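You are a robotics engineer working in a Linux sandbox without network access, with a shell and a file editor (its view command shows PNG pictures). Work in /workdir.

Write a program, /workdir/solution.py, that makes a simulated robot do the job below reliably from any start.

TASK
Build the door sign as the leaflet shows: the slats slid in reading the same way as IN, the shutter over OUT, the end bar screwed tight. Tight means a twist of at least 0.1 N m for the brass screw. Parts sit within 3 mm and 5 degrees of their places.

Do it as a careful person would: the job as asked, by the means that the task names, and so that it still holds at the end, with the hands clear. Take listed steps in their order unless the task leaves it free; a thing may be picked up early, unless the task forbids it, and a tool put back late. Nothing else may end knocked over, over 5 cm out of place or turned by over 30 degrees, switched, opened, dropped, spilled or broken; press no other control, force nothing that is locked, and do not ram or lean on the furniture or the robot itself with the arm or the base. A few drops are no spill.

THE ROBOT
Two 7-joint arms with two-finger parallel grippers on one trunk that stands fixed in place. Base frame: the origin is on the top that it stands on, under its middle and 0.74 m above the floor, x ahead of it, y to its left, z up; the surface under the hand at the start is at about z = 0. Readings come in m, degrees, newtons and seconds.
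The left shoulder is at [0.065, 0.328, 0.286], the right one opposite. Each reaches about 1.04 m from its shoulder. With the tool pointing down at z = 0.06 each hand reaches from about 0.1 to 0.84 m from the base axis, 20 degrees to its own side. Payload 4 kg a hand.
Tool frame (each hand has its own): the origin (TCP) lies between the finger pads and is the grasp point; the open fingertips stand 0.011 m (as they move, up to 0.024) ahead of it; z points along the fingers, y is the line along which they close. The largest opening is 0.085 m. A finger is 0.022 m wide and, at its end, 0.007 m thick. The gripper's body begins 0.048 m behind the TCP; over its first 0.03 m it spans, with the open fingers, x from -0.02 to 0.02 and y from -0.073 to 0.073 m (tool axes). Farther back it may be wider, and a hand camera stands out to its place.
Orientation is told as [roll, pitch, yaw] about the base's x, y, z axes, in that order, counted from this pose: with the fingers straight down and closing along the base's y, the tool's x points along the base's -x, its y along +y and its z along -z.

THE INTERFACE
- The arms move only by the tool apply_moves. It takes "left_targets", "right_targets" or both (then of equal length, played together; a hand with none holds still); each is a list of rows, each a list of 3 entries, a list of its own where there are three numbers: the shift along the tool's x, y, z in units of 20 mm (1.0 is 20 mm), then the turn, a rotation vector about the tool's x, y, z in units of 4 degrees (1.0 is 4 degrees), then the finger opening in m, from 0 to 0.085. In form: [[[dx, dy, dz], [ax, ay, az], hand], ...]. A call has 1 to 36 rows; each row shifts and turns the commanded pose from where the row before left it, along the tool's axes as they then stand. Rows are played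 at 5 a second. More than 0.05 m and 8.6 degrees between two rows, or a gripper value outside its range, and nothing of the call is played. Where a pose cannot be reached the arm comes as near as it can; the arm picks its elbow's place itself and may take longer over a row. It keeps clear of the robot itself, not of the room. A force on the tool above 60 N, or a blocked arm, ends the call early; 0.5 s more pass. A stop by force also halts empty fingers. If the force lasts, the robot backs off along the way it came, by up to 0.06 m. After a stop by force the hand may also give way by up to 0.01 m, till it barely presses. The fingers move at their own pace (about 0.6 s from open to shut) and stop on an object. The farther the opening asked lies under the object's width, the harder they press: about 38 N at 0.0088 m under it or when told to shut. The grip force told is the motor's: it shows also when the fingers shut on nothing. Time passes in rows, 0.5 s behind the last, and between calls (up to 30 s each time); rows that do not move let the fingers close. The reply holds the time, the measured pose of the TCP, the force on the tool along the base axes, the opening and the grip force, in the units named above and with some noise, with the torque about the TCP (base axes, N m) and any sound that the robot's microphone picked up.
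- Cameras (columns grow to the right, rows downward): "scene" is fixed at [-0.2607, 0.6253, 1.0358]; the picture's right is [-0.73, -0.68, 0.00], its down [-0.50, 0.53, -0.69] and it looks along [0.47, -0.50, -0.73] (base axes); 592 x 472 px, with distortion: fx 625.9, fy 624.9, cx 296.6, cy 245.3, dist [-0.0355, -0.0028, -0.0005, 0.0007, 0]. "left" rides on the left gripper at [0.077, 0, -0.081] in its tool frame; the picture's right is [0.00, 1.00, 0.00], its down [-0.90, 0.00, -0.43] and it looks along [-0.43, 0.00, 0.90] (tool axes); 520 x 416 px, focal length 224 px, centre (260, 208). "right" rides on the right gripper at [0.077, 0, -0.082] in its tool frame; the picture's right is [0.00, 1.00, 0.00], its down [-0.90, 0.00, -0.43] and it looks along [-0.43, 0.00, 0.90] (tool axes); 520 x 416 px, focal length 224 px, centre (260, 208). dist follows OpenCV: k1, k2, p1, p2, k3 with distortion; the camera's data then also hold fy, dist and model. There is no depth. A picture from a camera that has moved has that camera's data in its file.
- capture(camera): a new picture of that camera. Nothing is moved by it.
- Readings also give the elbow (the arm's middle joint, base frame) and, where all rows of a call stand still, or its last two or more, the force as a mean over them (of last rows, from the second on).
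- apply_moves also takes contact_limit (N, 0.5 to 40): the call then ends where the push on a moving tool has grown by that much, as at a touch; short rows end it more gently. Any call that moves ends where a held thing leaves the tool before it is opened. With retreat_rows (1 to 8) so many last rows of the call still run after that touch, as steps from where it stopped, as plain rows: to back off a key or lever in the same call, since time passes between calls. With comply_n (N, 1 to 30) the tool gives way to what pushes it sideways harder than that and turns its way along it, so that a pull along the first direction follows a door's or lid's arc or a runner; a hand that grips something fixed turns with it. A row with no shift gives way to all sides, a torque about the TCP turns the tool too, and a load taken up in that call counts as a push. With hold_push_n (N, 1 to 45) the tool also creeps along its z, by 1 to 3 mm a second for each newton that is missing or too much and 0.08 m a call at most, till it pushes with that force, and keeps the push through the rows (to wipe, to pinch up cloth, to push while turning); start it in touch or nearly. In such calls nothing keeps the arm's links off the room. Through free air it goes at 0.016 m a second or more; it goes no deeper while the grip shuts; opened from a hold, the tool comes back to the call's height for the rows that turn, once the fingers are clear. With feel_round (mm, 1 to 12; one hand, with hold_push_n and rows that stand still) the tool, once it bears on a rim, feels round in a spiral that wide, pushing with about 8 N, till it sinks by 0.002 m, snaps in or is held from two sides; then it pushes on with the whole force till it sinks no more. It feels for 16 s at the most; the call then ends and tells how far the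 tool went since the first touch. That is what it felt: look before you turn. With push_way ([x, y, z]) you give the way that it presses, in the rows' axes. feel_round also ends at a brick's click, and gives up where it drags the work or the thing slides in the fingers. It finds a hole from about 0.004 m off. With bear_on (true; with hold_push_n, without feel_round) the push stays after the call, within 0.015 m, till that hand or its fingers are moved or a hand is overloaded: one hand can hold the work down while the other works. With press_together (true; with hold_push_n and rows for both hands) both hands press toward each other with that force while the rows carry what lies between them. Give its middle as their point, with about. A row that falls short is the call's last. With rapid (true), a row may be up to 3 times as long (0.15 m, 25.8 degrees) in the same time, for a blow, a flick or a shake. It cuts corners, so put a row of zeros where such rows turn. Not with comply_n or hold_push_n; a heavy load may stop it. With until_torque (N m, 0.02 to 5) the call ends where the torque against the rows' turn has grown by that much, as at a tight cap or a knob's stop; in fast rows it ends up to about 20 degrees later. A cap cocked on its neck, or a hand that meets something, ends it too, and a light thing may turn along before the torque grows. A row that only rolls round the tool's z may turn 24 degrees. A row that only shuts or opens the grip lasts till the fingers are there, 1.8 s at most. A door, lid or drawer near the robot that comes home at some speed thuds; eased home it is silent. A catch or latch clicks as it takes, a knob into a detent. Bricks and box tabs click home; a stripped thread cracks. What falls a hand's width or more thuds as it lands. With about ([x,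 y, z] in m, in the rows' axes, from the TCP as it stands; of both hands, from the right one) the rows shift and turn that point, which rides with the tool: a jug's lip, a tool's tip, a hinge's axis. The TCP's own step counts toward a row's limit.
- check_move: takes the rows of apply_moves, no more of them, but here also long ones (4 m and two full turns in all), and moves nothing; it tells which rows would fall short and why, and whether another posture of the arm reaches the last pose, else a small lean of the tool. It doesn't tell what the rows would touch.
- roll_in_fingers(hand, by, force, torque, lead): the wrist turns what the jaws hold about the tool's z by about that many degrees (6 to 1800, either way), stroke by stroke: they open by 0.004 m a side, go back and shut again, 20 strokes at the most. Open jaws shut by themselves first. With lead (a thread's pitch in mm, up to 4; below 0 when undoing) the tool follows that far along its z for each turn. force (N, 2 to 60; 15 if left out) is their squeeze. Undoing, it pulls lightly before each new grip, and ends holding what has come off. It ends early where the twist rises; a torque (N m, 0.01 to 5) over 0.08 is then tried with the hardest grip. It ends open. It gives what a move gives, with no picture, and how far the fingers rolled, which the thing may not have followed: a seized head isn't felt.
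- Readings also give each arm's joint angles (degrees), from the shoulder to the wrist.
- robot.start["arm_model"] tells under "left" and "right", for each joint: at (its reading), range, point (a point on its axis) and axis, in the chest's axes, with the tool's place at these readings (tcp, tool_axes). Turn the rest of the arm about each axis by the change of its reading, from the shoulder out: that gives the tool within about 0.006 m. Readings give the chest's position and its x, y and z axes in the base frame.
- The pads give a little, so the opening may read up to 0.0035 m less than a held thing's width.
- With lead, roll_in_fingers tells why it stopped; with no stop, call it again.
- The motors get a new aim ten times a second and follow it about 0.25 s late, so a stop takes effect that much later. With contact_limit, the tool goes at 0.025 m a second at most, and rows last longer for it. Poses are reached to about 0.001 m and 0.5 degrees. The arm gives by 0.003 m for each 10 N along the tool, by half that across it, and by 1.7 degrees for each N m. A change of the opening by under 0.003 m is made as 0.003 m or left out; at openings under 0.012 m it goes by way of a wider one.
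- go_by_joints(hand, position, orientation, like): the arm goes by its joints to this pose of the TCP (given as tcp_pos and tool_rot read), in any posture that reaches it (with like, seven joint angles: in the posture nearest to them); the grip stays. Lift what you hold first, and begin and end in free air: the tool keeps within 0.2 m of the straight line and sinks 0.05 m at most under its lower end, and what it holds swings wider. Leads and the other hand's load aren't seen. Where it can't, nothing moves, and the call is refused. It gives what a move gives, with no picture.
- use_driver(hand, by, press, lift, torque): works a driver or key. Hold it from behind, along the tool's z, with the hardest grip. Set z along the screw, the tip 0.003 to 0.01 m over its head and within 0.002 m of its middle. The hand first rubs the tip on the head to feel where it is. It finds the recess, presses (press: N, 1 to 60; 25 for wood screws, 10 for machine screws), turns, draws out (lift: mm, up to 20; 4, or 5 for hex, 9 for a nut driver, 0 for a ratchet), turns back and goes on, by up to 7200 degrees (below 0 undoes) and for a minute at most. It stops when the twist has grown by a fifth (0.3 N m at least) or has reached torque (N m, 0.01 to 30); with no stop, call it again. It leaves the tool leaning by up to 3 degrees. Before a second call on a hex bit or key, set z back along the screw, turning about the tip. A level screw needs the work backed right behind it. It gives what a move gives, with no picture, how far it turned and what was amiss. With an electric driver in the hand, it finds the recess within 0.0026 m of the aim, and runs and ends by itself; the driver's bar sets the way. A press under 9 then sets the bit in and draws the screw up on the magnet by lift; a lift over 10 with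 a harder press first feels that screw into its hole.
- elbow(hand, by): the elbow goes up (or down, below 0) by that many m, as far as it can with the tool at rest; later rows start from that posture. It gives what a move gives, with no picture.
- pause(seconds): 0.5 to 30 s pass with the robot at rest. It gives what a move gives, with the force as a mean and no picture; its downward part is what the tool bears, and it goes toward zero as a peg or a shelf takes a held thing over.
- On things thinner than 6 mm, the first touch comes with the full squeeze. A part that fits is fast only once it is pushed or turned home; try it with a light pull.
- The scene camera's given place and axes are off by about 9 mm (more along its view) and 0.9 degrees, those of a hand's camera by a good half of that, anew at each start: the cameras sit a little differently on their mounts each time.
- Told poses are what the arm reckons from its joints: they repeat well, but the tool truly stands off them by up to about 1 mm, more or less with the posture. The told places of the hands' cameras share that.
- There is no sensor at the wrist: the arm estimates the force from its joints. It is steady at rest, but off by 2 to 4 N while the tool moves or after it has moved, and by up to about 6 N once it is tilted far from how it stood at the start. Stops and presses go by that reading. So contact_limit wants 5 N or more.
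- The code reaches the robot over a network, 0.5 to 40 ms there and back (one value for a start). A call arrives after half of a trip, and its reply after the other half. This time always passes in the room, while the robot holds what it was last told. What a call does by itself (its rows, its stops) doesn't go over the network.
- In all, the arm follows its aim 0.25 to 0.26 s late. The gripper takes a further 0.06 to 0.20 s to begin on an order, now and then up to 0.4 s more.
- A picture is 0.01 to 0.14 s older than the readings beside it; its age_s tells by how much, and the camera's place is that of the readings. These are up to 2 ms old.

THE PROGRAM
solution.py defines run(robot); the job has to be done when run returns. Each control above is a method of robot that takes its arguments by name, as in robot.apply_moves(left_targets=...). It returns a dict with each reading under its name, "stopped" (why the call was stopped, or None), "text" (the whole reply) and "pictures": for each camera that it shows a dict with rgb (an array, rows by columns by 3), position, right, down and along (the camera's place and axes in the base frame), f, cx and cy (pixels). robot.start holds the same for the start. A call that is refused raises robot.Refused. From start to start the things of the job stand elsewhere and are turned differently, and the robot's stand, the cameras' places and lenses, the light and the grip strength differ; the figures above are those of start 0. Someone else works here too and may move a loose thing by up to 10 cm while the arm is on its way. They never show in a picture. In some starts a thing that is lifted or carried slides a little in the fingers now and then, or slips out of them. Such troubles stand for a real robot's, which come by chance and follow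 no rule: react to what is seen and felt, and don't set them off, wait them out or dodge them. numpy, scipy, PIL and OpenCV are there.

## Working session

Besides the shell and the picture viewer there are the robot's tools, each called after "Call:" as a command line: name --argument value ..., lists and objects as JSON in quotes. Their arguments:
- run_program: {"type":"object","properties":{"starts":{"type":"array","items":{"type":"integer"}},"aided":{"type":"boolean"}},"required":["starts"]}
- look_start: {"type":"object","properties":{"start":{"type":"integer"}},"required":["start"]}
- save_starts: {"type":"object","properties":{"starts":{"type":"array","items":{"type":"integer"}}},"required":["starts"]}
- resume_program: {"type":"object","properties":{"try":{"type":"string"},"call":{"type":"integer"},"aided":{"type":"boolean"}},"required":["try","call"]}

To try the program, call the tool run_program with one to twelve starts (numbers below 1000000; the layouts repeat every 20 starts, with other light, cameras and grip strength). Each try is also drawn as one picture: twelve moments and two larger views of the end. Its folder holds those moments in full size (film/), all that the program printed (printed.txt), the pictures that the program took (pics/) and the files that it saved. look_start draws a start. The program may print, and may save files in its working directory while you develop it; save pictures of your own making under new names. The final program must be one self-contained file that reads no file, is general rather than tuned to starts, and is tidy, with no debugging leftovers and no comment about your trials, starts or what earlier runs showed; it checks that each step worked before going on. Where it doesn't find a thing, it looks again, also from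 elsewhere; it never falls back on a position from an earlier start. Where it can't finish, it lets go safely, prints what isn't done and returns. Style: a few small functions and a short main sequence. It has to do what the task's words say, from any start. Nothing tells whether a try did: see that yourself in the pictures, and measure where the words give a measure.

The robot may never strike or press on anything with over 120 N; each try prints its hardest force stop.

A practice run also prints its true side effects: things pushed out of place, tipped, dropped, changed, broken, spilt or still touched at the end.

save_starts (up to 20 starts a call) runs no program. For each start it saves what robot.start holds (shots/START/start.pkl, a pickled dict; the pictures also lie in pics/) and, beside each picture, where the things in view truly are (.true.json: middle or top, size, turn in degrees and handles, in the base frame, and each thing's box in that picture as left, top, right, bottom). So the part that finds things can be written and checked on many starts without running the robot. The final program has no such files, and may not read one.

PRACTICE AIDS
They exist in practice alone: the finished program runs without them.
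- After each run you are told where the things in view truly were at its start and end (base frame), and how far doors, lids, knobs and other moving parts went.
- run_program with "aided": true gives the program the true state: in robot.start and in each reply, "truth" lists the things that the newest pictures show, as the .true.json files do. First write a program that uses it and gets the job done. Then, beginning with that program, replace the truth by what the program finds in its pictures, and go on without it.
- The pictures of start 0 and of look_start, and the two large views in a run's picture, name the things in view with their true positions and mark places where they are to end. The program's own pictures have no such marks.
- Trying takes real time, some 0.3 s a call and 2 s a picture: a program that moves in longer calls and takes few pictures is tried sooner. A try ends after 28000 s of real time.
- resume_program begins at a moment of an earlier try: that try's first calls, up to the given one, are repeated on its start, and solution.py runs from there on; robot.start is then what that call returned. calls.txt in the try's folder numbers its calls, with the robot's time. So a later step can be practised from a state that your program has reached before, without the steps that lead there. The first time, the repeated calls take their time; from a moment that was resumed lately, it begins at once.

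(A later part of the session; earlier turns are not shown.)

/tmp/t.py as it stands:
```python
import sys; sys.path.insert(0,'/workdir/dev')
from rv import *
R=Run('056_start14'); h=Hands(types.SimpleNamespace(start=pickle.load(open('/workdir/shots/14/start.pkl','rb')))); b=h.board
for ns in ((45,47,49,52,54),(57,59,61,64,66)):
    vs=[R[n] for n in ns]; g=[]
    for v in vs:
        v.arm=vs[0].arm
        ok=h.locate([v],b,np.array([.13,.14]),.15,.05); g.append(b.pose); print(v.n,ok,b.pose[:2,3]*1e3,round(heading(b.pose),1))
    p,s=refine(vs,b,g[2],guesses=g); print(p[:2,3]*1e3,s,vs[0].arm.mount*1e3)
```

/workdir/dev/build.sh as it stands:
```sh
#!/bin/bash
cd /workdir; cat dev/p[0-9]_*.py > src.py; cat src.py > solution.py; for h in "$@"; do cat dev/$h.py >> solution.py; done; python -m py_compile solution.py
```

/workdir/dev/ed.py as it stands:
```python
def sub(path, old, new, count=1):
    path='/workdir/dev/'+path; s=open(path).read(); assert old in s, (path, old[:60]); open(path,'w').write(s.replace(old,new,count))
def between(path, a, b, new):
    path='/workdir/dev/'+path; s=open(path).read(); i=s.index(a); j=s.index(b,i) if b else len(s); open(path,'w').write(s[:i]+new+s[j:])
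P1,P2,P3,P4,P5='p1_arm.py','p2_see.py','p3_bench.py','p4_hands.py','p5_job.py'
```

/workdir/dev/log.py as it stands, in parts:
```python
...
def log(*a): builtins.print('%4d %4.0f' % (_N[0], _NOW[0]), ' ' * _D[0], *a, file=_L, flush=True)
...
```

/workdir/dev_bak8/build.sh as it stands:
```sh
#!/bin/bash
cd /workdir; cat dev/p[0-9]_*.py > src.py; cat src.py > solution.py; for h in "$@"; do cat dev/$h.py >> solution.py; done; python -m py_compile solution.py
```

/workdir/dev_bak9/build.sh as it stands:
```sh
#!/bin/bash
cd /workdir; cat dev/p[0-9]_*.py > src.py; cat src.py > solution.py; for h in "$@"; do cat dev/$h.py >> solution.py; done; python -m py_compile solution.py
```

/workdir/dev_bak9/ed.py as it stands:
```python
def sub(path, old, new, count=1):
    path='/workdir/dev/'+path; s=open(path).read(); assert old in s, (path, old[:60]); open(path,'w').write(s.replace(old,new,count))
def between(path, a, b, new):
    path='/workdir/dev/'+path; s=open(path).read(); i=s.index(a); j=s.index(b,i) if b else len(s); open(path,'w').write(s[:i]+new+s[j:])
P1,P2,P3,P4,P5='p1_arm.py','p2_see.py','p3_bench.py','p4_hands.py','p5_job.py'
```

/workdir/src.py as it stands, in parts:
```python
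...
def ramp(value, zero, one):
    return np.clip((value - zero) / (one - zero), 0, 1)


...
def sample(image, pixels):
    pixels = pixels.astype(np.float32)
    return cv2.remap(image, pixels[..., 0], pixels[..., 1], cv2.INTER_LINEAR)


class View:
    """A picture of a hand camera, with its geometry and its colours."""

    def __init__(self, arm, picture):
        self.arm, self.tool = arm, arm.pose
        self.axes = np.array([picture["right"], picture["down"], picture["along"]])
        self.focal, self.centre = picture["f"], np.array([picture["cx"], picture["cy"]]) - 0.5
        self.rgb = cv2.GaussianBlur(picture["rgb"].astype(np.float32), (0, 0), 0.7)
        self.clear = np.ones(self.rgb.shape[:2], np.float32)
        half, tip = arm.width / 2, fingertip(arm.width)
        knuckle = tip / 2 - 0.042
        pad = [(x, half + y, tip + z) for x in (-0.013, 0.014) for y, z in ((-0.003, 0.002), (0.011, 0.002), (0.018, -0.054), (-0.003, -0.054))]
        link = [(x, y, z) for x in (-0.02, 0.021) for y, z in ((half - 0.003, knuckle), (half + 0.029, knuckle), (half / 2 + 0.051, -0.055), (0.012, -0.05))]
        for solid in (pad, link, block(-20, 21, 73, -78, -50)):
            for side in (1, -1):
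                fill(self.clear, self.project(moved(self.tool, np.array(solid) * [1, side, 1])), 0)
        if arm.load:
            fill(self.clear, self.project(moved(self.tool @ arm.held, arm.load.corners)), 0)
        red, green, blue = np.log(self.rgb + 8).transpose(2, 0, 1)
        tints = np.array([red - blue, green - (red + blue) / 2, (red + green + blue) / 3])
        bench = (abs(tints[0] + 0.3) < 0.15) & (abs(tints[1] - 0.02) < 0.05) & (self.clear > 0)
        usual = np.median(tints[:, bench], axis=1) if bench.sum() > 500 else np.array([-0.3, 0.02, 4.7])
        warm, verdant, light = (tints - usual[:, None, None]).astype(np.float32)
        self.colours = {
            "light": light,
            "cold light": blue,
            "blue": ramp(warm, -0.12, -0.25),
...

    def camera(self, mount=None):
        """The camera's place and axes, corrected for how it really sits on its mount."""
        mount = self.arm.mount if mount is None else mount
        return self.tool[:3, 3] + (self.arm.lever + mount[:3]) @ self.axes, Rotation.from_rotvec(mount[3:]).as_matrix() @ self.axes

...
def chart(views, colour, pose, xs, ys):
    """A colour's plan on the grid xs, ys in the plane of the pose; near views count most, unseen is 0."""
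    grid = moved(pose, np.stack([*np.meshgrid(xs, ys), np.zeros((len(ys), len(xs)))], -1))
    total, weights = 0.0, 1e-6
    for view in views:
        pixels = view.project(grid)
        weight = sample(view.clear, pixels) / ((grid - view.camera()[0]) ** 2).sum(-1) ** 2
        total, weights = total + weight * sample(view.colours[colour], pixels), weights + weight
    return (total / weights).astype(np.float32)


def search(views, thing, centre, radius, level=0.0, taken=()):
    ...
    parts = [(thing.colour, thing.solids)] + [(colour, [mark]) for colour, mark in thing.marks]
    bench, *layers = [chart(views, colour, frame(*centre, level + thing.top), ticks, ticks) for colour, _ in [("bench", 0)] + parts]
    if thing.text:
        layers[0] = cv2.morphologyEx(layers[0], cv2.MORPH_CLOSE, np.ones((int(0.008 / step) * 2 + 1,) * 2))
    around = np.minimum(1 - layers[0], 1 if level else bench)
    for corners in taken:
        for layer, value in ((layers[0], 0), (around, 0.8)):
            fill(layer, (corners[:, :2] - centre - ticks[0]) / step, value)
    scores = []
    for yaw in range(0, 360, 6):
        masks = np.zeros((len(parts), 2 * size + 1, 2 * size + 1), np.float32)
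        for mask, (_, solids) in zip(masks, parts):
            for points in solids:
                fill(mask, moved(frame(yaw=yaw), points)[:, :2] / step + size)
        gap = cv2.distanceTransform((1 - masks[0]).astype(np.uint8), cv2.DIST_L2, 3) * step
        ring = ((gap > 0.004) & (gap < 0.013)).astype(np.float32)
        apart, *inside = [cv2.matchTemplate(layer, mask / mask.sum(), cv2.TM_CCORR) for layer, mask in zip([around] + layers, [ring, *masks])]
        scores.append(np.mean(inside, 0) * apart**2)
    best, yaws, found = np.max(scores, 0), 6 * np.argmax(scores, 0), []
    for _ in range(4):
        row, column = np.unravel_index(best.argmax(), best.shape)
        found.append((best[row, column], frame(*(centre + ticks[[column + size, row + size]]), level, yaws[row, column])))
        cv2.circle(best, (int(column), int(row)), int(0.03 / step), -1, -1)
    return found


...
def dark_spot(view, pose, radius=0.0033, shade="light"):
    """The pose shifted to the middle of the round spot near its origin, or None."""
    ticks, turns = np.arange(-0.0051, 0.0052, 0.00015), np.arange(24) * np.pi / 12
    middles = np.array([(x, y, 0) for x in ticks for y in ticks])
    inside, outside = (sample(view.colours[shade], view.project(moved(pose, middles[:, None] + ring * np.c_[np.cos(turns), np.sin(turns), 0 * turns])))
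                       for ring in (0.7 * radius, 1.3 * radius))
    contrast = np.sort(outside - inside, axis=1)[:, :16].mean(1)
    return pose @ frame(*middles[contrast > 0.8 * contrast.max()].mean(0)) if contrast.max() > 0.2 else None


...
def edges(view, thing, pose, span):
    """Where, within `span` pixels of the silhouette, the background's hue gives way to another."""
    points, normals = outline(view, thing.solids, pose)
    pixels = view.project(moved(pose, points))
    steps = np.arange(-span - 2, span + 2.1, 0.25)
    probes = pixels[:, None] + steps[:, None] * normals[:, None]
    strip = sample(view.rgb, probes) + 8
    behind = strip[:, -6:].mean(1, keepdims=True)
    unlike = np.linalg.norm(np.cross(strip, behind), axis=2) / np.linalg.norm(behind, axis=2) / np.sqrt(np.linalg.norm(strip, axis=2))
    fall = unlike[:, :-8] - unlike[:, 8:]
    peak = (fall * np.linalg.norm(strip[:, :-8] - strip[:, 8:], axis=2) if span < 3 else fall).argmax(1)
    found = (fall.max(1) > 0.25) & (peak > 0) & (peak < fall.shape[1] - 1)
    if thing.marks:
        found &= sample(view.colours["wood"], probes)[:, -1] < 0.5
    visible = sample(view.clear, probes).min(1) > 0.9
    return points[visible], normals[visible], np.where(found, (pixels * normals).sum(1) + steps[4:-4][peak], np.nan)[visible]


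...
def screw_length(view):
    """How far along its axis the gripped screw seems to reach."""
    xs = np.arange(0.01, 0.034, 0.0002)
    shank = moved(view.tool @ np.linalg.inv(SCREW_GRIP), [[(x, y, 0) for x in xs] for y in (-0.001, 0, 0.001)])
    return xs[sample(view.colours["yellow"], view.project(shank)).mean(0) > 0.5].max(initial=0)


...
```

Call:
run_program --starts '[0,2,3,4,5,8,9,11,12,13,15,16]' --aided true

```text
start 0: the program ran to its end; ended at 1309 s after 698 calls; force stops 0; side effects: none; picture: runs/059_start0/film.png
truly, at the start (base frame, m): door sign board middle [0.21, 0.083, 0.012], turned -88.0 degrees; name slat middle [0.468, 0.16, 0.006], turned -90.0 degrees; hours slat middle [0.373, 0.062, 0.006], turned 118.0 degrees; shutter middle [0.34, -0.152, 0.011], turned 117.0 degrees; end bar middle [0.478, -0.025, 0.008], turned 7.0 degrees; brass screw middle [0.382, 0.208, 0.004], turned 147.0 degrees; screw holder middle [0.418, -0.135, 0.009], turned -90.0 degrees; leaflet middle [0.632, 0.07, 0.133], turned -90.0 degrees; cross screwdriver middle [0.218, 0.29, 0.015], turned -156.0 degrees; letter c middle [0.441, 0.401, 0.008], turned -104.0 degrees; mug middle [0.65, -0.31, 0.048], turned 130.0 degrees; letter e middle [0.433, 0.48, 0.008], turned -84.0 degrees; letter i middle [0.441, 0.56, 0.008], turned -110.0 degrees
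truly, at the end (base frame, m): door sign board middle [0.209, 0.117, 0.012], turned -89.0 degrees; name slat middle [0.244, 0.139, 0.022], turned -89.0 degrees; hours slat middle [0.208, 0.138, 0.022], turned -88.0 degrees; shutter middle [0.171, 0.177, 0.027], turned -89.0 degrees; end bar middle [0.211, 0.048, 0.018], turned 91.0 degrees; cross screwdriver middle [0.218, 0.29, 0.015], turned -156.0 degrees; name board middle [0.298, 0.68, 0.013], turned -90.0 degrees; letter e middle [0.433, 0.48, 0.008], turned -84.0 degrees; letter i middle [0.441, 0.56, 0.008], turned -110.0 degrees; letter a middle [0.433, 0.64, 0.008], turned -80.0 degrees
Stopped: the end bar could not be brought to the board. Not done: set the end bar, put in the screw, run the screw down, tighten the screw, make sure that the shutter still covers OUT, put the screwdriver back

start 2: the program ran to its end; ended at 906 s after 400 calls; force stops 0; side effects: door driver is still touched; picture: runs/059_start2/film.png
truly, at the start (base frame, m): door sign board middle [0.196, 0.098, 0.012], turned 43.0 degrees; name slat middle [0.377, -0.029, 0.006], turned -132.0 degrees; hours slat middle [0.328, 0.067, 0.006], turned -146.0 degrees; shutter middle [0.08, -0.117, 0.011], turned -76.0 degrees; end bar middle [0.204, -0.158, 0.008], turned -121.0 degrees; brass screw middle [0.008, -0.08, 0.004], turned 68.0 degrees; leaflet middle [0.425, -0.185, 0.133], turned -135.0 degrees; cross screwdriver middle [0.351, 0.273, 0.015], turned 121.0 degrees; letter c middle [0.525, 0.183, 0.008], turned -149.0 degrees; letter e middle [0.575, 0.245, 0.008], turned -129.0 degrees; screw holder middle [0.129, -0.179, 0.009], turned -135.0 degrees; letter i middle [0.637, 0.296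, 0.008], turned -155.0 degrees; letter a middle [0.688, 0.358, 0.008], turned -125.0 degrees; insulating tape middle [0.757, 0.106, 0.01], turned 45.0 degrees
truly, at the end (base frame, m): door sign board middle [0.139, 0.139, 0.012], turned -12.0 degrees; name slat middle [0.127, 0.178, 0.022], turned -12.0 degrees; hours slat middle [0.12, 0.143, 0.022], turned -12.0 degrees; shutter middle [0.073, 0.116, 0.027], turned 168.0 degrees; end bar middle [0.208, 0.124, 0.018], turned 168.0 degrees; brass screw middle [0.208, 0.124, 0.017], turned -133.0 degrees; cross screwdriver middle [0.366, 0.252, 0.084], turned 112.0 degrees; letter c middle [0.525, 0.183, 0.008], turned -149.0 degrees; letter e middle [0.575, 0.245, 0.008], turned -129.0 degrees; letter i middle [0.637, 0.296, 0.008], turned -155.0 degrees; letter a middle [0.688, 0.358, 0.008], turned -125.0 degrees; leaflet middle [0.425, -0.185, 0.133], turned -135.0 degrees; insulating tape middle [0.757, 0.106, 0.01], turned 45.0 degrees; name board middle [0.621, 0.482, 0.013], turned -135.0 degrees; letter m middle [0.75, 0.409, 0.008], turned -140.0 degrees
Stopped: the screwdriver cannot be laid down. Not done: tighten the screw, make sure that the shutter still covers OUT, put the screwdriver back
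The right arm stays where it is: the screwdriver cannot be laid down.

start 3: the program ran to its end; ended at 913 s after 386 calls; force stops 0; side effects: none; picture: runs/059_start3/film.png
truly, at the start (base frame, m): door sign board middle [0.171, 0.112, 0.012], turned -99.0 degrees; name slat middle [0.422, 0.196, 0.006], turned -89.0 degrees; hours slat middle [0.323, 0.123, 0.006], turned -89.0 degrees; shutter middle [0.401, -0.046, 0.011], turned 158.0 degrees; end bar middle [0.282, -0.24, 0.008], turned -100.0 degrees; brass screw middle [0.324, -0.079, 0.004], turned -169.0 degrees; leaflet middle [0.57, 0.134, 0.133], turned -92.0 degrees; letter c middle [0.391, 0.401, 0.008], turned -104.0 degrees; letter e middle [0.383, 0.48, 0.008], turned -84.0 degrees; screw holder middle [0.368, -0.135, 0.009], turned -90.0 degrees; cross screwdriver middle [0.227, 0.342, 0.015], turned 176.0 degrees; insulating tape middle [0.61, 0.51, 0.01], turned 90.0 degrees; letter i middle [0.391, 0.56, 0.008], turned -110.0 degrees; mug middle [0.6, -0.31, 0.048], turned 130.0 degrees; letter a middle [0.383, 0.64, 0.008], turned -80.0 degrees
truly, at the end (base frame, m): door sign board middle [0.188, 0.134, 0.012], turned -110.0 degrees; name slat middle [0.228, 0.14, 0.022], turned -110.0 degrees; hours slat middle [0.194, 0.152, 0.022], turned -110.0 degrees; shutter middle [0.175, 0.203, 0.027], turned 70.0 degrees; end bar middle [0.164, 0.068, 0.018], turned -110.0 degrees; cross screwdriver middle [0.226, 0.341, 0.015], turned 174.0 degrees; name board middle [0.248, 0.68, 0.013], turned -90.0 degrees; letter e middle [0.383, 0.48, 0.008], turned -84.0 degrees; letter c middle [0.391, 0.401, 0.008], turned -104.0 degrees

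start 4: the program ran to its end; ended at 1909 s after 1081 calls; force stops 0; side effects: none; picture: runs/059_start4/film.png
truly, at the start (base frame, m): door sign board middle [0.248, 0.118, 0.012], turned -105.0 degrees; name slat middle [0.471, 0.143, 0.006], turned -94.0 degrees; hours slat middle [0.38, 0.18, 0.006], turned -87.0 degrees; shutter middle [0.264, -0.073, 0.011], turned 113.0 degrees; end bar middle [0.365, -0.112, 0.008], turned -177.0 degrees; brass screw middle [0.352, -0.223, 0.004], turned 44.0 degrees; letter c middle [0.441, 0.401, 0.008], turned -104.0 degrees; screw holder middle [0.418, -0.135, 0.009], turned -90.0 degrees; letter e middle [0.433, 0.48, 0.008], turned -84.0 degrees; leaflet middle [0.626, 0.01, 0.133], turned -91.0 degrees; letter i middle [0.441, 0.56, 0.008], turned -110.0 degrees; insulating tape middle [0.66, 0.51, 0.01], turned 90.0 degrees; cross screwdriver middle [0.234, 0.342, 0.015], turned -144.0 degrees; letter a middle [0.433, 0.64, 0.008], turned -80.0 degrees; steel parts dish middle [0.64, 0.68, 0.021], turned 90.0 degrees
truly, at the end (base frame, m): door sign board middle [0.214, 0.136, 0.012], turned -120.0 degrees; name slat middle [0.255, 0.136, 0.022], turned -120.0 degrees; hours slat middle [0.223, 0.153, 0.022], turned -120.0 degrees; shutter middle [0.212, 0.206, 0.027], turned 60.0 degrees; end bar middle [0.179, 0.075, 0.018], turned -120.0 degrees; brass screw middle [0.179, 0.075, 0.017], turned 168.0 degrees; cross screwdriver middle [0.213, 0.372, 0.015], turned 150.0 degrees; name board middle [0.298, 0.68, 0.013], turned -90.0 degrees; letter e middle [0.433, 0.48, 0.008], turned -84.0 degrees; letter i middle [0.441, 0.56, 0.008], turned -110.0 degrees; letter a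 middle [0.433, 0.64, 0.008], turned -80.0 degrees; letter c middle [0.441, 0.401, 0.008], turned -104.0 degrees
Stopped: the screwdriver is not back in its place. Not done: put the screwdriver back

start 5: the program ran to its end; ended at 1270 s after 690 calls; force stops 0; side effects: none; picture: runs/059_start5/film.png
truly, at the start (base frame, m): door sign board middle [0.158, -0.128, 0.012], turned -79.0 degrees; name slat middle [0.373, 0.074, 0.006], turned -101.0 degrees; hours slat middle [0.189, 0.079, 0.006], turned -46.0 degrees; shutter middle [0.356, -0.141, 0.011], turned -113.0 degrees; end bar middle [0.428, -0.329, 0.008], turned 137.0 degrees; brass screw middle [0.222, -0.299, 0.004], turned 21.0 degrees; leaflet middle [0.568, 0.035, 0.133], turned -93.0 degrees; screw holder middle [0.368, -0.235, 0.009], turned -90.0 degrees; mug middle [0.6, -0.41, 0.048], turned 130.0 degrees; cross screwdriver middle [0.221, 0.203, 0.015], turned 174.0 degrees; letter c middle [0.391, 0.301, 0.008], turned -104.0 degrees
truly, at the end (base frame, m): door sign board middle [0.153, -0.085, 0.012], turned 4.0 degrees; name slat middle [0.131, -0.051, 0.022], turned 4.0 degrees; hours slat middle [0.133, -0.086, 0.022], turned 4.0 degrees; shutter middle [0.095, -0.125, 0.027], turned -176.0 degrees; end bar middle [0.223, -0.081, 0.018], turned -177.0 degrees; name board middle [0.248, 0.58, 0.013], turned -90.0 degrees; letter a middle [0.383, 0.54, 0.008], turned -80.0 degrees; letter i middle [0.391, 0.46, 0.008], turned -110.0 degrees; letter e middle [0.383, 0.38, 0.008], turned -84.0 degrees; cross screwdriver middle [0.222, 0.204, 0.015], turned 172.0 degrees; letter m middle [0.391, 0.62, 0.008], turned -95.0 degrees; letter s middle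 [0.383, 0.7, 0.008], turned -75.0 degrees; letter c middle [0.391, 0.301, 0.008], turned -104.0 degrees

start 8: the program ran to its end; ended at 1092 s after 474 calls; force stops 0; side effects: none; picture: runs/059_start8/film.png
truly, at the start (base frame, m): door sign board middle [0.237, 0.114, 0.012], turned -44.0 degrees; name slat middle [0.489, 0.055, 0.006], turned 87.0 degrees; hours slat middle [0.431, 0.213, 0.006], turned -93.0 degrees; shutter middle [0.178, -0.135, 0.011], turned 107.0 degrees; end bar middle [0.327, -0.24, 0.008], turned -143.0 degrees; brass screw middle [0.404, -0.043, 0.004], turned -77.0 degrees; leaflet middle [0.635, 0.096, 0.133], turned -90.0 degrees; letter c middle [0.441, 0.401, 0.008], turned -104.0 degrees; screw holder middle [0.418, -0.135, 0.009], turned -90.0 degrees; cross screwdriver middle [0.268, 0.346, 0.015], turned -145.0 degrees; letter e middle [0.433, 0.48, 0.008], turned -84.0 degrees; letter i middle [0.441, 0.56, 0.008], turned -110.0 degrees; insulating tape middle [0.66, 0.51, 0.01], turned 90.0 degrees; mug middle [0.65, -0.31, 0.048], turned 130.0 degrees
truly, at the end (base frame, m): door sign board middle [0.236, 0.126, 0.012], turned -51.0 degrees; name slat middle [0.252, 0.164, 0.022], turned -51.0 degrees; hours slat middle [0.224, 0.141, 0.022], turned -51.0 degrees; shutter middle [0.17, 0.151, 0.027], turned 129.0 degrees; end bar middle [0.28, 0.072, 0.018], turned -51.0 degrees; brass screw middle [0.28, 0.072, 0.017], turned -142.0 degrees; cross screwdriver middle [0.268, 0.346, 0.015], turned -146.0 degrees; name board middle [0.298, 0.68, 0.013], turned -90.0 degrees; letter e middle [0.433, 0.48, 0.008], turned -84.0 degrees; letter c middle [0.441, 0.401, 0.008],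 turned -104.0 degrees

start 9: the program did not end by itself; ended at 119 s after 51 calls; force stops 0; side effects: none; picture: runs/059_start9/film.png
truly, at the start (base frame, m): door sign board middle [0.2, 0.006, 0.012], turned 59.0 degrees; name slat middle [0.465, 0.142, 0.006], turned 104.0 degrees; hours slat middle [0.383, 0.068, 0.006], turned -89.0 degrees; shutter middle [0.28, -0.307, 0.011], turned 117.0 degrees; end bar middle [0.48, -0.132, 0.008], turned 12.0 degrees; brass screw middle [0.442, 0.002, 0.004], turned 28.0 degrees; mug middle [0.65, -0.36, 0.048], turned 130.0 degrees; cross screwdriver middle [0.295, 0.234, 0.015], turned 180.0 degrees; leaflet middle [0.632, 0.02, 0.133], turned -90.0 degrees; screw holder middle [0.418, -0.185, 0.009], turned -90.0 degrees; letter c middle [0.441, 0.351, 0.008], turned -104.0 degrees; light switch rocker middle [0.736, -0.35, 0.553], turned to 7.0 degrees (shut -7.0, open 7.0); letter e middle [0.433, 0.43, 0.008], turned -84.0 degrees; letter i middle [0.441, 0.51, 0.008], turned -110.0 degrees
truly, at the end (base frame, m): door sign board middle [0.2, 0.006, 0.012], turned 59.0 degrees; name slat middle [0.465, 0.142, 0.006], turned 104.0 degrees; hours slat middle [0.383, 0.068, 0.006], turned -89.0 degrees; shutter middle [0.28, -0.307, 0.011], turned 117.0 degrees; end bar middle [0.48, -0.132, 0.008], turned 12.0 degrees; name board middle [0.298, 0.63, 0.013], turned -90.0 degrees; cross screwdriver middle [0.295, 0.234, 0.015], turned 180.0 degrees; letter a middle [0.433, 0.59, 0.008], turned -80.0 degrees; letter e middle [0.433, 0.43, 0.008], turned -84.0 degrees; letter i middle [0.441, 0.51, 0.008], turned -110.0 degrees
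truly, parts that move: light switch rocker turns from -7 (shut) to 7 (open) degrees: 7 at the start, 7 to 7 on the way, 7 at the end

start 11: the program ran to its end; ended at 1039 s after 431 calls; force stops 0; side effects: none; picture: runs/059_start11/film.png
truly, at the start (base frame, m): door sign board middle [0.243, 0.131, 0.012], turned -104.0 degrees; name slat middle [0.462, 0.129, 0.006], turned -86.0 degrees; hours slat middle [0.373, 0.165, 0.006], turned -99.0 degrees; shutter middle [0.307, -0.108, 0.011], turned -82.0 degrees; end bar middle [0.335, -0.227, 0.008], turned 145.0 degrees; brass screw middle [0.543, -0.194, 0.004], turned 66.0 degrees; cross screwdriver middle [0.381, 0.303, 0.015], turned 178.0 degrees; screw holder middle [0.418, -0.135, 0.009], turned -90.0 degrees; letter c middle [0.441, 0.401, 0.008], turned -104.0 degrees; leaflet middle [0.623, 0.075, 0.133], turned -92.0 degrees; letter e middle [0.433, 0.48, 0.008], turned -84.0 degrees; letter i middle [0.441, 0.56, 0.008], turned -110.0 degrees; mug middle [0.65, -0.31, 0.048], turned 130.0 degrees; insulating tape middle [0.66, 0.51, 0.01], turned 90.0 degrees
truly, at the end (base frame, m): door sign board middle [0.252, 0.135, 0.012], turned -111.0 degrees; name slat middle [0.293, 0.141, 0.022], turned -111.0 degrees; shutter middle [0.241, 0.204, 0.027], turned -111.0 degrees; end bar middle [0.227, 0.07, 0.018], turned -111.0 degrees; name board middle [0.298, 0.68, 0.013], turned -90.0 degrees; letter e middle [0.433, 0.48, 0.008], turned -84.0 degrees; cross screwdriver middle [0.381, 0.303, 0.015], turned 178.0 degrees; letter c middle [0.441, 0.401, 0.008], turned -104.0 degrees

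start 12: the program ran to its end; ended at 1155 s after 530 calls; force stops 0; side effects: none; picture: runs/059_start12/film.png
truly, at the start (base frame, m): door sign board middle [0.255, 0.072, 0.012], turned -72.0 degrees; name slat middle [0.454, 0.183, 0.006], turned 94.0 degrees; hours slat middle [0.395, 0.161, 0.006], turned -91.0 degrees; shutter middle [0.281, -0.16, 0.011], turned 117.0 degrees; end bar middle [0.429, 0.007, 0.008], turned 80.0 degrees; brass screw middle [0.367, -0.085, 0.004], turned 143.0 degrees; screw holder middle [0.418, -0.135, 0.009], turned -90.0 degrees; cross screwdriver middle [0.241, 0.289, 0.015], turned -156.0 degrees; letter c middle [0.441, 0.401, 0.008], turned -104.0 degrees; leaflet middle [0.628, 0.07, 0.133], turned -90.0 degrees; letter e middle [0.433, 0.48, 0.008], turned -84.0 degrees; mug middle [0.65, -0.31, 0.048], turned 130.0 degrees; letter i middle [0.441, 0.56, 0.008], turned -110.0 degrees
truly, at the end (base frame, m): door sign board middle [0.264, 0.081, 0.012], turned -81.0 degrees; name slat middle [0.297, 0.107, 0.022], turned -81.0 degrees; hours slat middle [0.262, 0.099, 0.022], turned -81.0 degrees; shutter middle [0.219, 0.136, 0.027], turned 99.0 degrees; end bar middle [0.275, 0.012, 0.018], turned 99.0 degrees; brass screw middle [0.275, 0.012, 0.017], turned -132.0 degrees; cross screwdriver middle [0.241, 0.29, 0.015], turned -157.0 degrees; name board middle [0.298, 0.68, 0.013], turned -90.0 degrees

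start 13: the program ran to its end; ended at 1019 s after 422 calls; force stops 0; side effects: none; picture: runs/059_start13/film.png
truly, at the start (base frame, m): door sign board middle [0.28, 0.14, 0.012], turned -88.0 degrees; name slat middle [0.485, 0.167, 0.006], turned 100.0 degrees; hours slat middle [0.41, 0.181, 0.006], turned -95.0 degrees; shutter middle [0.262, -0.028, 0.011], turned 26.0 degrees; end bar middle [0.427, 0.033, 0.008], turned -78.0 degrees; brass screw middle [0.416, -0.038, 0.004], turned 159.0 degrees; screw holder middle [0.418, -0.135, 0.009], turned -90.0 degrees; letter c middle [0.441, 0.401, 0.008], turned -104.0 degrees; cross screwdriver middle [0.312, 0.301, 0.015], turned 177.0 degrees; leaflet middle [0.632, 0.07, 0.133], turned -90.0 degrees; letter e middle [0.433, 0.48, 0.008], turned -84.0 degrees; letter i middle [0.441, 0.56, 0.008], turned -110.0 degrees; letter a middle [0.433, 0.64, 0.008], turned -80.0 degrees; insulating tape middle [0.66, 0.51, 0.01], turned 90.0 degrees; name board middle [0.298, 0.68, 0.013], turned -90.0 degrees
truly, at the end (base frame, m): door sign board middle [0.208, 0.16, 0.012], turned -110.0 degrees; name slat middle [0.248, 0.166, 0.022], turned -110.0 degrees; hours slat middle [0.214, 0.178, 0.022], turned -110.0 degrees; shutter middle [0.195, 0.229, 0.027], turned 70.0 degrees; end bar middle [0.183, 0.094, 0.018], turned -110.0 degrees; brass screw middle [0.184, 0.094, 0.017], turned 178.0 degrees; name board middle [0.298, 0.68, 0.013], turned -90.0 degrees; cross screwdriver middle [0.312, 0.304, 0.015], turned 175.0 degrees; letter e middle [0.433, 0.48, 0.008], turned -84.0 degrees; letter i middle [0.441, 0.56, 0.008], turned -110.0 degrees; letter a middle [0.433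, 0.64, 0.008], turned -80.0 degrees; letter c middle [0.441, 0.401, 0.008], turned -104.0 degrees

start 15: the program did not end by itself; ended at 122 s after 54 calls; force stops 0; side effects: none; picture: runs/059_start15/film.png
truly, at the start (base frame, m): door sign board middle [0.224, 0.078, 0.012], turned 8.0 degrees; name slat middle [0.478, 0.155, 0.006], turned -92.0 degrees; hours slat middle [0.41, 0.179, 0.006], turned -85.0 degrees; shutter middle [0.2, -0.055, 0.011], turned 170.0 degrees; end bar middle [0.245, -0.205, 0.008], turned 25.0 degrees; brass screw middle [0.317, -0.045, 0.004], turned 71.0 degrees; letter c middle [0.441, 0.401, 0.008], turned -104.0 degrees; leaflet middle [0.621, 0.033, 0.133], turned -89.0 degrees; screw holder middle [0.418, -0.135, 0.009], turned -90.0 degrees; letter e middle [0.433, 0.48, 0.008], turned -84.0 degrees; cross screwdriver middle [0.271, 0.269, 0.015], turned -155.0 degrees; insulating tape middle [0.66, 0.51, 0.01], turned 90.0 degrees; letter i middle [0.441, 0.56, 0.008], turned -110.0 degrees; mug middle [0.65, -0.31, 0.048], turned 130.0 degrees; letter a middle [0.433, 0.64, 0.008], turned -80.0 degrees
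truly, at the end (base frame, m): door sign board middle [0.224, 0.078, 0.012], turned 8.0 degrees; name slat middle [0.478, 0.155, 0.006], turned -92.0 degrees; hours slat middle [0.41, 0.179, 0.006], turned -85.0 degrees; shutter middle [0.2, -0.055, 0.011], turned 170.0 degrees; end bar middle [0.245, -0.205, 0.008], turned 25.0 degrees; brass screw middle [0.317, -0.045, 0.004], turned 71.0 degrees; cross screwdriver middle [0.271, 0.269, 0.015], turned -155.0 degrees; name board middle [0.298, 0.68, 0.013], turned -90.0 degrees; letter e middle [0.433, 0.48, 0.008], turned -84.0 degrees; letter i middle [0.441, 0.56, 0.008], turned -110.0 degrees; letter a middle [0.433, 0.64, 0.008], turned -80.0 degrees; letter c middle [0.441, 0.401, 0.008], turned -104.0 degrees

start 16: the program did not end by itself; ended at 122 s after 53 calls; force stops 0; side effects: none; picture: runs/059_start16/film.png
truly, at the start (base frame, m): door sign board middle [0.262, 0.093, 0.012], turned 89.0 degrees; name slat middle [0.434, -0.073, 0.006], turned -45.0 degrees; hours slat middle [0.39, 0.181, 0.006], turned -76.0 degrees; shutter middle [0.31, -0.319, 0.011], turned -63.0 degrees; end bar middle [0.291, -0.16, 0.008], turned 134.0 degrees; brass screw middle [0.267, -0.048, 0.004], turned -94.0 degrees; letter c middle [0.441, 0.351, 0.008], turned -104.0 degrees; letter e middle [0.433, 0.43, 0.008], turned -84.0 degrees; insulating tape middle [0.66, 0.46, 0.01], turned 90.0 degrees; letter i middle [0.441, 0.51, 0.008], turned -110.0 degrees; leaflet middle [0.631, 0.031, 0.133], turned -89.0 degrees; screw holder middle [0.418, -0.185, 0.009], turned -90.0 degrees; letter a middle [0.433, 0.59, 0.008], turned -80.0 degrees; steel parts dish middle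 [0.64, 0.63, 0.021], turned 90.0 degrees; cross screwdriver middle [0.264, 0.299, 0.015], turned -179.0 degrees; letter m middle [0.441, 0.67, 0.008], turned -95.0 degrees
truly, at the end (base frame, m): door sign board middle [0.262, 0.093, 0.012], turned 89.0 degrees; name slat middle [0.434, -0.073, 0.006], turned -45.0 degrees; hours slat middle [0.39, 0.181, 0.006], turned -76.0 degrees; shutter middle [0.31, -0.319, 0.011], turned -63.0 degrees; end bar middle [0.291, -0.16, 0.008], turned 134.0 degrees; brass screw middle [0.267, -0.048, 0.004], turned -94.0 degrees; cross screwdriver middle [0.264, 0.299, 0.015], turned -179.0 degrees; name board middle [0.298, 0.63, 0.013], turned -90.0 degrees; letter c middle [0.441, 0.351, 0.008], turned -104.0 degrees; letter e middle [0.433, 0.43, 0.008], turned -84.0 degrees; letter i middle [0.441, 0.51, 0.008], turned -110.0 degrees
```

```bash
cd /workdir; for r in $(ls runs | tail -12); do echo == $r $(cat runs/$r/printed.txt | cut -c1-200); tail -1 runs/$r/log.txt | cut -c1-220; done
```

```text
== 059_start0 Stopped: the end bar could not be brought to the board. Not done: set the end bar, put in the screw, run the screw down, tighten the screw, make sure that the shutter still covers OUT, put the screwdr
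 698 1309  END na(-21.4,35.4,22.0,-0.0) ho(-21.0,-0.6,22.0,1.0) sh(-60.7,-36.9,27.0,-0.0) en(69.0,0.8,18.0,-90.0)
== 059_start11
 431 1039  END na(-20.3,36.1,22.0,-0.0) ho(-20.6,0.7,22.0,-0.0) sh(-60.5,-35.0,27.0,-0.0) en(69.6,-0.0,18.0,90.0) sc(69.6,-0.0,17.0,-109.0)
== 059_start12
 530 1155  END na(-20.5,36.7,22.0,0.0) ho(-18.1,0.8,22.0,0.0) sh(-61.4,-35.8,27.0,180.0) en(69.9,0.1,18.0,-90.0) sc(69.9,0.1,17.0,-51.0)
== 059_start13
 422 1019  END na(-19.3,35.5,22.0,-0.0) ho(-19.0,-0.5,22.0,-0.0) sh(-60.4,-35.8,27.0,180.0) en(70.6,-0.9,18.0,90.0) sc(70.2,0.0,17.0,-72.0)
== 059_start15
  54  122   calibrate -> [5] [-4.272, 0.705, -2.091, -6.223, -3.77, -4.663](223.6,79.0,0.0,8.1) true(0.2,-1.1,12.0,-0.1) tilt0
== 059_start16
  53  122   locate  [16] hours slat [0.262, 0.092] 0.55 0.1 -> True (389.9,181.3,0.0,-75.7) true(0.3,-0.0,6.0,-0.3) tilt0
== 059_start2 Stopped: the screwdriver cannot be laid down. Not done: tighten the screw, make sure that the shutter still covers OUT, put the screwdriver back The right arm stays where it is: the screwdriver cannot be laid down.
 399  906  END na(-19.8,35.7,22.0,0.0) ho(-19.4,-0.0,22.0,0.0) sh(-59.8,-36.2,27.0,-180.0) en(70.6,-0.3,18.0,-90.0) sc(70.6,-0.3,17.0,-121.0)
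== 059_start3
 386  913  END na(-19.3,35.5,22.0,-0.0) ho(-19.0,-0.5,22.0,-0.0) sh(-60.4,-35.8,27.0,180.0) en(70.2,0.0,18.0,90.0) sc(70.2,0.0,17.0,-103.0)
== 059_start4 Stopped: the screwdriver is not back in its place. Not done: put the screwdriver back
1081 1910  END na(-20.5,35.5,22.0,0.0) ho(-19.2,-0.7,22.0,0.0) sh(-59.6,-36.7,27.0,180.0) en(70.3,0.2,18.0,90.0) sc(70.3,0.2,17.0,-72.0)
== 059_start5
 690 1270  END na(-19.6,35.5,22.0,-0.0) ho(-20.0,0.4,22.0,-0.0) sh(-60.6,-35.9,27.0,-180.0) en(70.1,-0.9,18.0,-91.0) sc(70.1,-0.9,17.0,146.0)
== 059_start8
 474 1092  END na(-19.5,36.3,22.0,0.0) ho(-19.2,0.1,22.0,0.0) sh(-61.0,-35.6,27.0,180.0) en(69.7,0.2,18.0,90.0) sc(69.7,0.2,17.0,-91.0)
== 059_start9
  51  119   locate  [16] name slat [0.2, 0.006] 0.55 0.1 -> True (464.9,141.5,0.0,104.2) true(0.5,-0.2,6.0,-0.2) tilt0
```

```bash
cd /workdir; free -m; nproc; cat /sys/fs/cgroup/memory.max /sys/fs/cgroup/memory.peak /sys/fs/cgroup/memory.events 2>/dev/null; df -h /workdir /tmp | cat; for r in 9 15 16; do ls -la --time-style=full-iso runs/059_start$r | cut -c24-; tail -2 runs/059_start$r/calls.txt; cat runs/059_start$r/printed.txt; done; du -sh runs
```

```text
               total        used        free      shared  buff/cache   available
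Mem:            3984         342        3544          13         329        3641
Swap:              0           0           0
2
Filesystem      Size  Used Avail Use% Mounted on
/dev/vda        252G  4.4G   77G   6% /
/dev/vda        252G  4.4G   77G   6% /

ent    4096 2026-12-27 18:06:34.061491503 +0000 .
ent    4096 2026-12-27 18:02:16.481503070 +0000 ..
ent    1063 1970-01-01 00:00:00.000000000 +0000 calls.txt
ent    4096 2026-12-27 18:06:33.577491524 +0000 film
ent 1386275 1970-01-01 00:00:00.000000000 +0000 film.png
ent    2030 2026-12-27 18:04:20.561497498 +0000 log.txt
ent    4096 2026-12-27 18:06:24.061491952 +0000 pics
ent       0 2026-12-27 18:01:31.193800364 +0000 printed.txt
ent   79835 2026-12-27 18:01:30.637930743 +0000 solution.py
ent   35219 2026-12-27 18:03:51.737498792 +0000 views.pkl
50 119.0 s apply_moves
51 119.0 s capture

ent    4096 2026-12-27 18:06:49.725490799 +0000 .
ent    4096 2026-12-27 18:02:16.481503070 +0000 ..
ent    1132 1970-01-01 00:00:00.000000000 +0000 calls.txt
ent    4096 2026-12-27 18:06:49.265490820 +0000 film
ent 1352488 1970-01-01 00:00:00.000000000 +0000 film.png
ent    1851 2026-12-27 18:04:21.877497439 +0000 log.txt
ent    4096 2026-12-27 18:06:24.093491950 +0000 pics
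ent       0 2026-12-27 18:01:32.644200422 +0000 printed.txt
ent   79835 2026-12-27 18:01:32.094910233 +0000 solution.py
ent   35835 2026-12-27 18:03:58.641702997 +0000 views.pkl
53 122.3 s apply_moves
54 122.3 s capture

ent    4096 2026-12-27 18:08:42.697485726 +0000 .
ent    4096 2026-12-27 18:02:16.481503070 +0000 ..
ent    1109 1970-01-01 00:00:00.000000000 +0000 calls.txt
ent    4096 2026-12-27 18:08:42.097485753 +0000 film
ent 1455598 1970-01-01 00:00:00.000000000 +0000 film.png
ent    2016 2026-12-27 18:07:20.069489436 +0000 log.txt
ent    4096 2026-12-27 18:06:23.985491955 +0000 pics
ent       0 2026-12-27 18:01:33.852077069 +0000 printed.txt
ent   79835 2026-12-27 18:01:33.325246646 +0000 solution.py
ent   37578 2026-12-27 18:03:59.320135968 +0000 views.pkl
52 122.1 s apply_moves
53 122.2 s capture
2.9G	runs
```

```bash
cd /workdir/dev; python3 - <<'E'
from ed import *
sub(P2,'''class View:
''','''def tints(rgb):
    """How warm, how verdant and how light colours are."""
    red, green, blue = np.moveaxis(np.log(rgb + 8), -1, 0)
    return np.stack([red - blue, green - (red + blue) / 2, (red + green + blue) / 3], -1)


class View:
''')
sub(P2,'''        self.rgb = cv2.GaussianBlur(picture["rgb"].astype(np.float32), (0, 0), 0.7)
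        self.clear = np.ones(self.rgb.shape[:2], np.float32)
''','''        self.picture, self.clear = picture["rgb"], np.ones(picture["rgb"].shape[:2], np.float32)
''')
between(P2,'        red, green, blue = np.log(self.rgb','    def camera(','''        tint = tints(self.rgb)
        bench = (abs(tint[..., 0] + 0.3) < 0.15) & (abs(tint[..., 1] - 0.02) < 0.05) & (self.clear > 0)
        self.usual = np.median(tint[bench], axis=0) if bench.sum() > 500 else np.float32([-0.3, 0.02, 4.7])

    @property
    def rgb(self):
        return cv2.GaussianBlur(self.picture.astype(np.float32), (0, 0), 0.7)

    def colour(self, name, rgb=None):
        """How much of a colour each pixel of the picture, or each one given, has, judged against the bench's usual tint."""
        warm, verdant, light = np.moveaxis(tints(self.rgb if rgb is None else rgb) - self.usual, -1, 0).copy()
        colours = {
            "light": lambda: light,
            "cold light": lambda: light - warm / 2 - verdant / 3,
            "blue": lambda: ramp(warm, -0.12, -0.25),
            "yellow": lambda: ramp(warm, 0.7, 1.0) * ramp(verdant, 0.12, 0.22),
            "brass": lambda: ramp(warm, 0.25, 0.5) * ramp(verdant, -0.12, -0.04) * np.maximum(ramp(warm / 2 - light, 0.25, 0.45), ramp(warm, 0.7, 0.9)),
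            "wood": lambda: ramp(warm, 0.5, 0.7) * ramp(abs(verdant + 0.04), 0.15, 0.08),
            "red": lambda: ramp(verdant, -0.12, -0.25) * ramp(warm, 0.6, 0.9),
            "green": lambda: ramp(verdant, 0.15, 0.3) * ramp(warm, 0.7, 0.5),
            "grey": lambda: ramp(warm, 0.13, 0.22) * ramp(warm, 0.55, 0.45) * ramp(abs(verdant + 0.01), 0.08, 0.05) * ramp(light, -0.45, -0.25),
            "stain": lambda: ramp(warm, 0.75, 0.65) * ramp(abs(verdant - 0.075 * warm), 0.035, 0.02) * ramp(abs(light), 0.4, 0.3) * (warm > 0),
            "plain": lambda: ramp(np.hypot(warm, 2 * verdant), 0.22, 0.13),
            "solid": lambda: (1 - colours["plain"]()) * (1 - colours["stain"]()),
            "bench": lambda: 1 - colours["solid"](),
        }
        return colours[name]()

''')
sub(P2,'sample(view.colours[colour], pixels)','sample(view.colour(colour), pixels)')
sub(P2,'sample(view.colours[shade], ','sample(view.colour(shade), ')
sub(P2,'found &= sample(view.colours["wood"], probes)[:, -1] < 0.5','found &= view.colour("wood", strip[:, -1] - 8) < 0.5')
sub(P2,'view.colours["yellow"]','view.colour("yellow")')
sub(P2,'''    scores = []
''','''    best, yaws, found = -1.0, 0, []
''')
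sub(P2,'''        scores.append(np.mean(inside, 0) * apart**2)
    best, yaws, found = np.max(scores, 0), 6 * np.argmax(scores, 0), []
''','''        score = np.mean(inside, 0) * apart**2
        best, yaws = np.maximum(best, score), np.where(score > best, yaw, yaws)
''')
E
cd ..; dev/build.sh log; python3 /tmp/t.py
```

```text
import cpu 0.7 maxrss 90 rss 90
views 16 cpu 1.1 maxrss 132 rss 121
board cpu 5.5 maxrss 222 rss 160
bench cpu 5.8 maxrss 222 rss 177
name slat cpu 11.5 maxrss 365 rss 222
hours slat cpu 18.0 maxrss 382 rss 313
shutter cpu 21.6 maxrss 424 rss 359
end bar cpu 25.3 maxrss 424 rss 359
screw cpu 29.2 maxrss 424 rss 375
screwdriver cpu 34.4 maxrss 424 rss 395
bench cpu 35.3 maxrss 424 rss 395
moves cpu 40.1 maxrss 424 rss 397
spots cpu 40.3 maxrss 424 rss 397
```

```bash
cd /workdir/dev; python3 - <<'E'
from ed import *
between(P2,'        warm, verdant, light = np.moveaxis(tints','    def camera(','''        return COLOURS[name](*(tints(self.rgb if rgb is None else rgb).T - self.usual).T)

''')
between(P2,'def tints(','class View','''def tints(rgb):
    """How warm, how verdant and how light colours are."""
    red, green, blue = np.moveaxis(np.log(rgb + 8), -1, 0)
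    return np.array([red - blue, green - (red + blue) / 2, (red + green + blue) / 3])


def plain(warm, verdant, light):
    return ramp(np.hypot(warm, 2 * verdant), 0.22, 0.13)


def solid(warm, verdant, light):
    """Neither the plain bench nor a stain on it."""
    stain = ramp(warm, 0.75, 0.65) * ramp(abs(verdant - 0.075 * warm), 0.035, 0.02) * ramp(abs(light), 0.4, 0.3) * (warm > 0)
    return (1 - plain(warm, verdant, light)) * (1 - stain)


COLOURS = {
    "plain": plain,
    "solid": solid,
    "bench": lambda w, v, light: 1 - solid(w, v, light),
    "light": lambda w, v, light: light,
    "cold light": lambda w, v, light: light - w / 2 - v / 3,
    "blue": lambda w, v, light: ramp(w, -0.12, -0.25),
    "yellow": lambda w, v, light: ramp(w, 0.7, 1.0) * ramp(v, 0.12, 0.22),
    "brass": lambda w, v, light: ramp(w, 0.25, 0.5) * ramp(v, -0.12, -0.04) * np.maximum(ramp(w / 2 - light, 0.25, 0.45), ramp(w, 0.7, 0.9)),
    "wood": lambda w, v, light: ramp(w, 0.5, 0.7) * ramp(abs(v + 0.04), 0.15, 0.08),
    "red": lambda w, v, light: ramp(v, -0.12, -0.25) * ramp(w, 0.6, 0.9),
    "green": lambda w, v, light: ramp(v, 0.15, 0.3) * ramp(w, 0.7, 0.5),
    "grey": lambda w, v, light: ramp(w, 0.13, 0.22) * ramp(w, 0.55, 0.45) * ramp(abs(v + 0.01), 0.08, 0.05) * ramp(light, -0.45, -0.25),
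}


''')
sub(P2,'def solid(warm','def foreign(warm')
sub(P2,'"solid": solid,','"solid": foreign,')
sub(P2,'1 - solid(w, v, light)','1 - foreign(w, v, light)')
sub(P2,'''        bench = (abs(tint[..., 0] + 0.3) < 0.15) & (abs(tint[..., 1] - 0.02) < 0.05) & (self.clear > 0)
        self.usual = np.median(tint[bench], axis=0)''','''        bench = (abs(tint[0] + 0.3) < 0.15) & (abs(tint[1] - 0.02) < 0.05) & (self.clear > 0)
        self.usual = np.median(tint[:, bench], axis=1)''')
sub(P2,'return COLOURS[name](*(tints(self.rgb if rgb is None else rgb).T - self.usual).T)','return COLOURS[name](*(tint - usual for tint, usual in zip(tints(self.rgb if rgb is None else rgb), self.usual)))')
E
cd ..; dev/build.sh log; python3 /tmp/t.py
```

```text
import cpu 0.7 maxrss 90 rss 90
views 16 cpu 1.1 maxrss 131 rss 120
board cpu 5.2 maxrss 158 rss 131
bench cpu 5.5 maxrss 158 rss 131
name slat cpu 10.7 maxrss 194 rss 142
hours slat cpu 16.3 maxrss 194 rss 144
shutter cpu 19.7 maxrss 194 rss 144
end bar cpu 22.5 maxrss 194 rss 144
screw cpu 25.1 maxrss 194 rss 144
screwdriver cpu 29.0 maxrss 194 rss 138
bench cpu 29.8 maxrss 194 rss 132
moves cpu 34.9 maxrss 249 rss 138
spots cpu 35.1 maxrss 249 rss 168
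```

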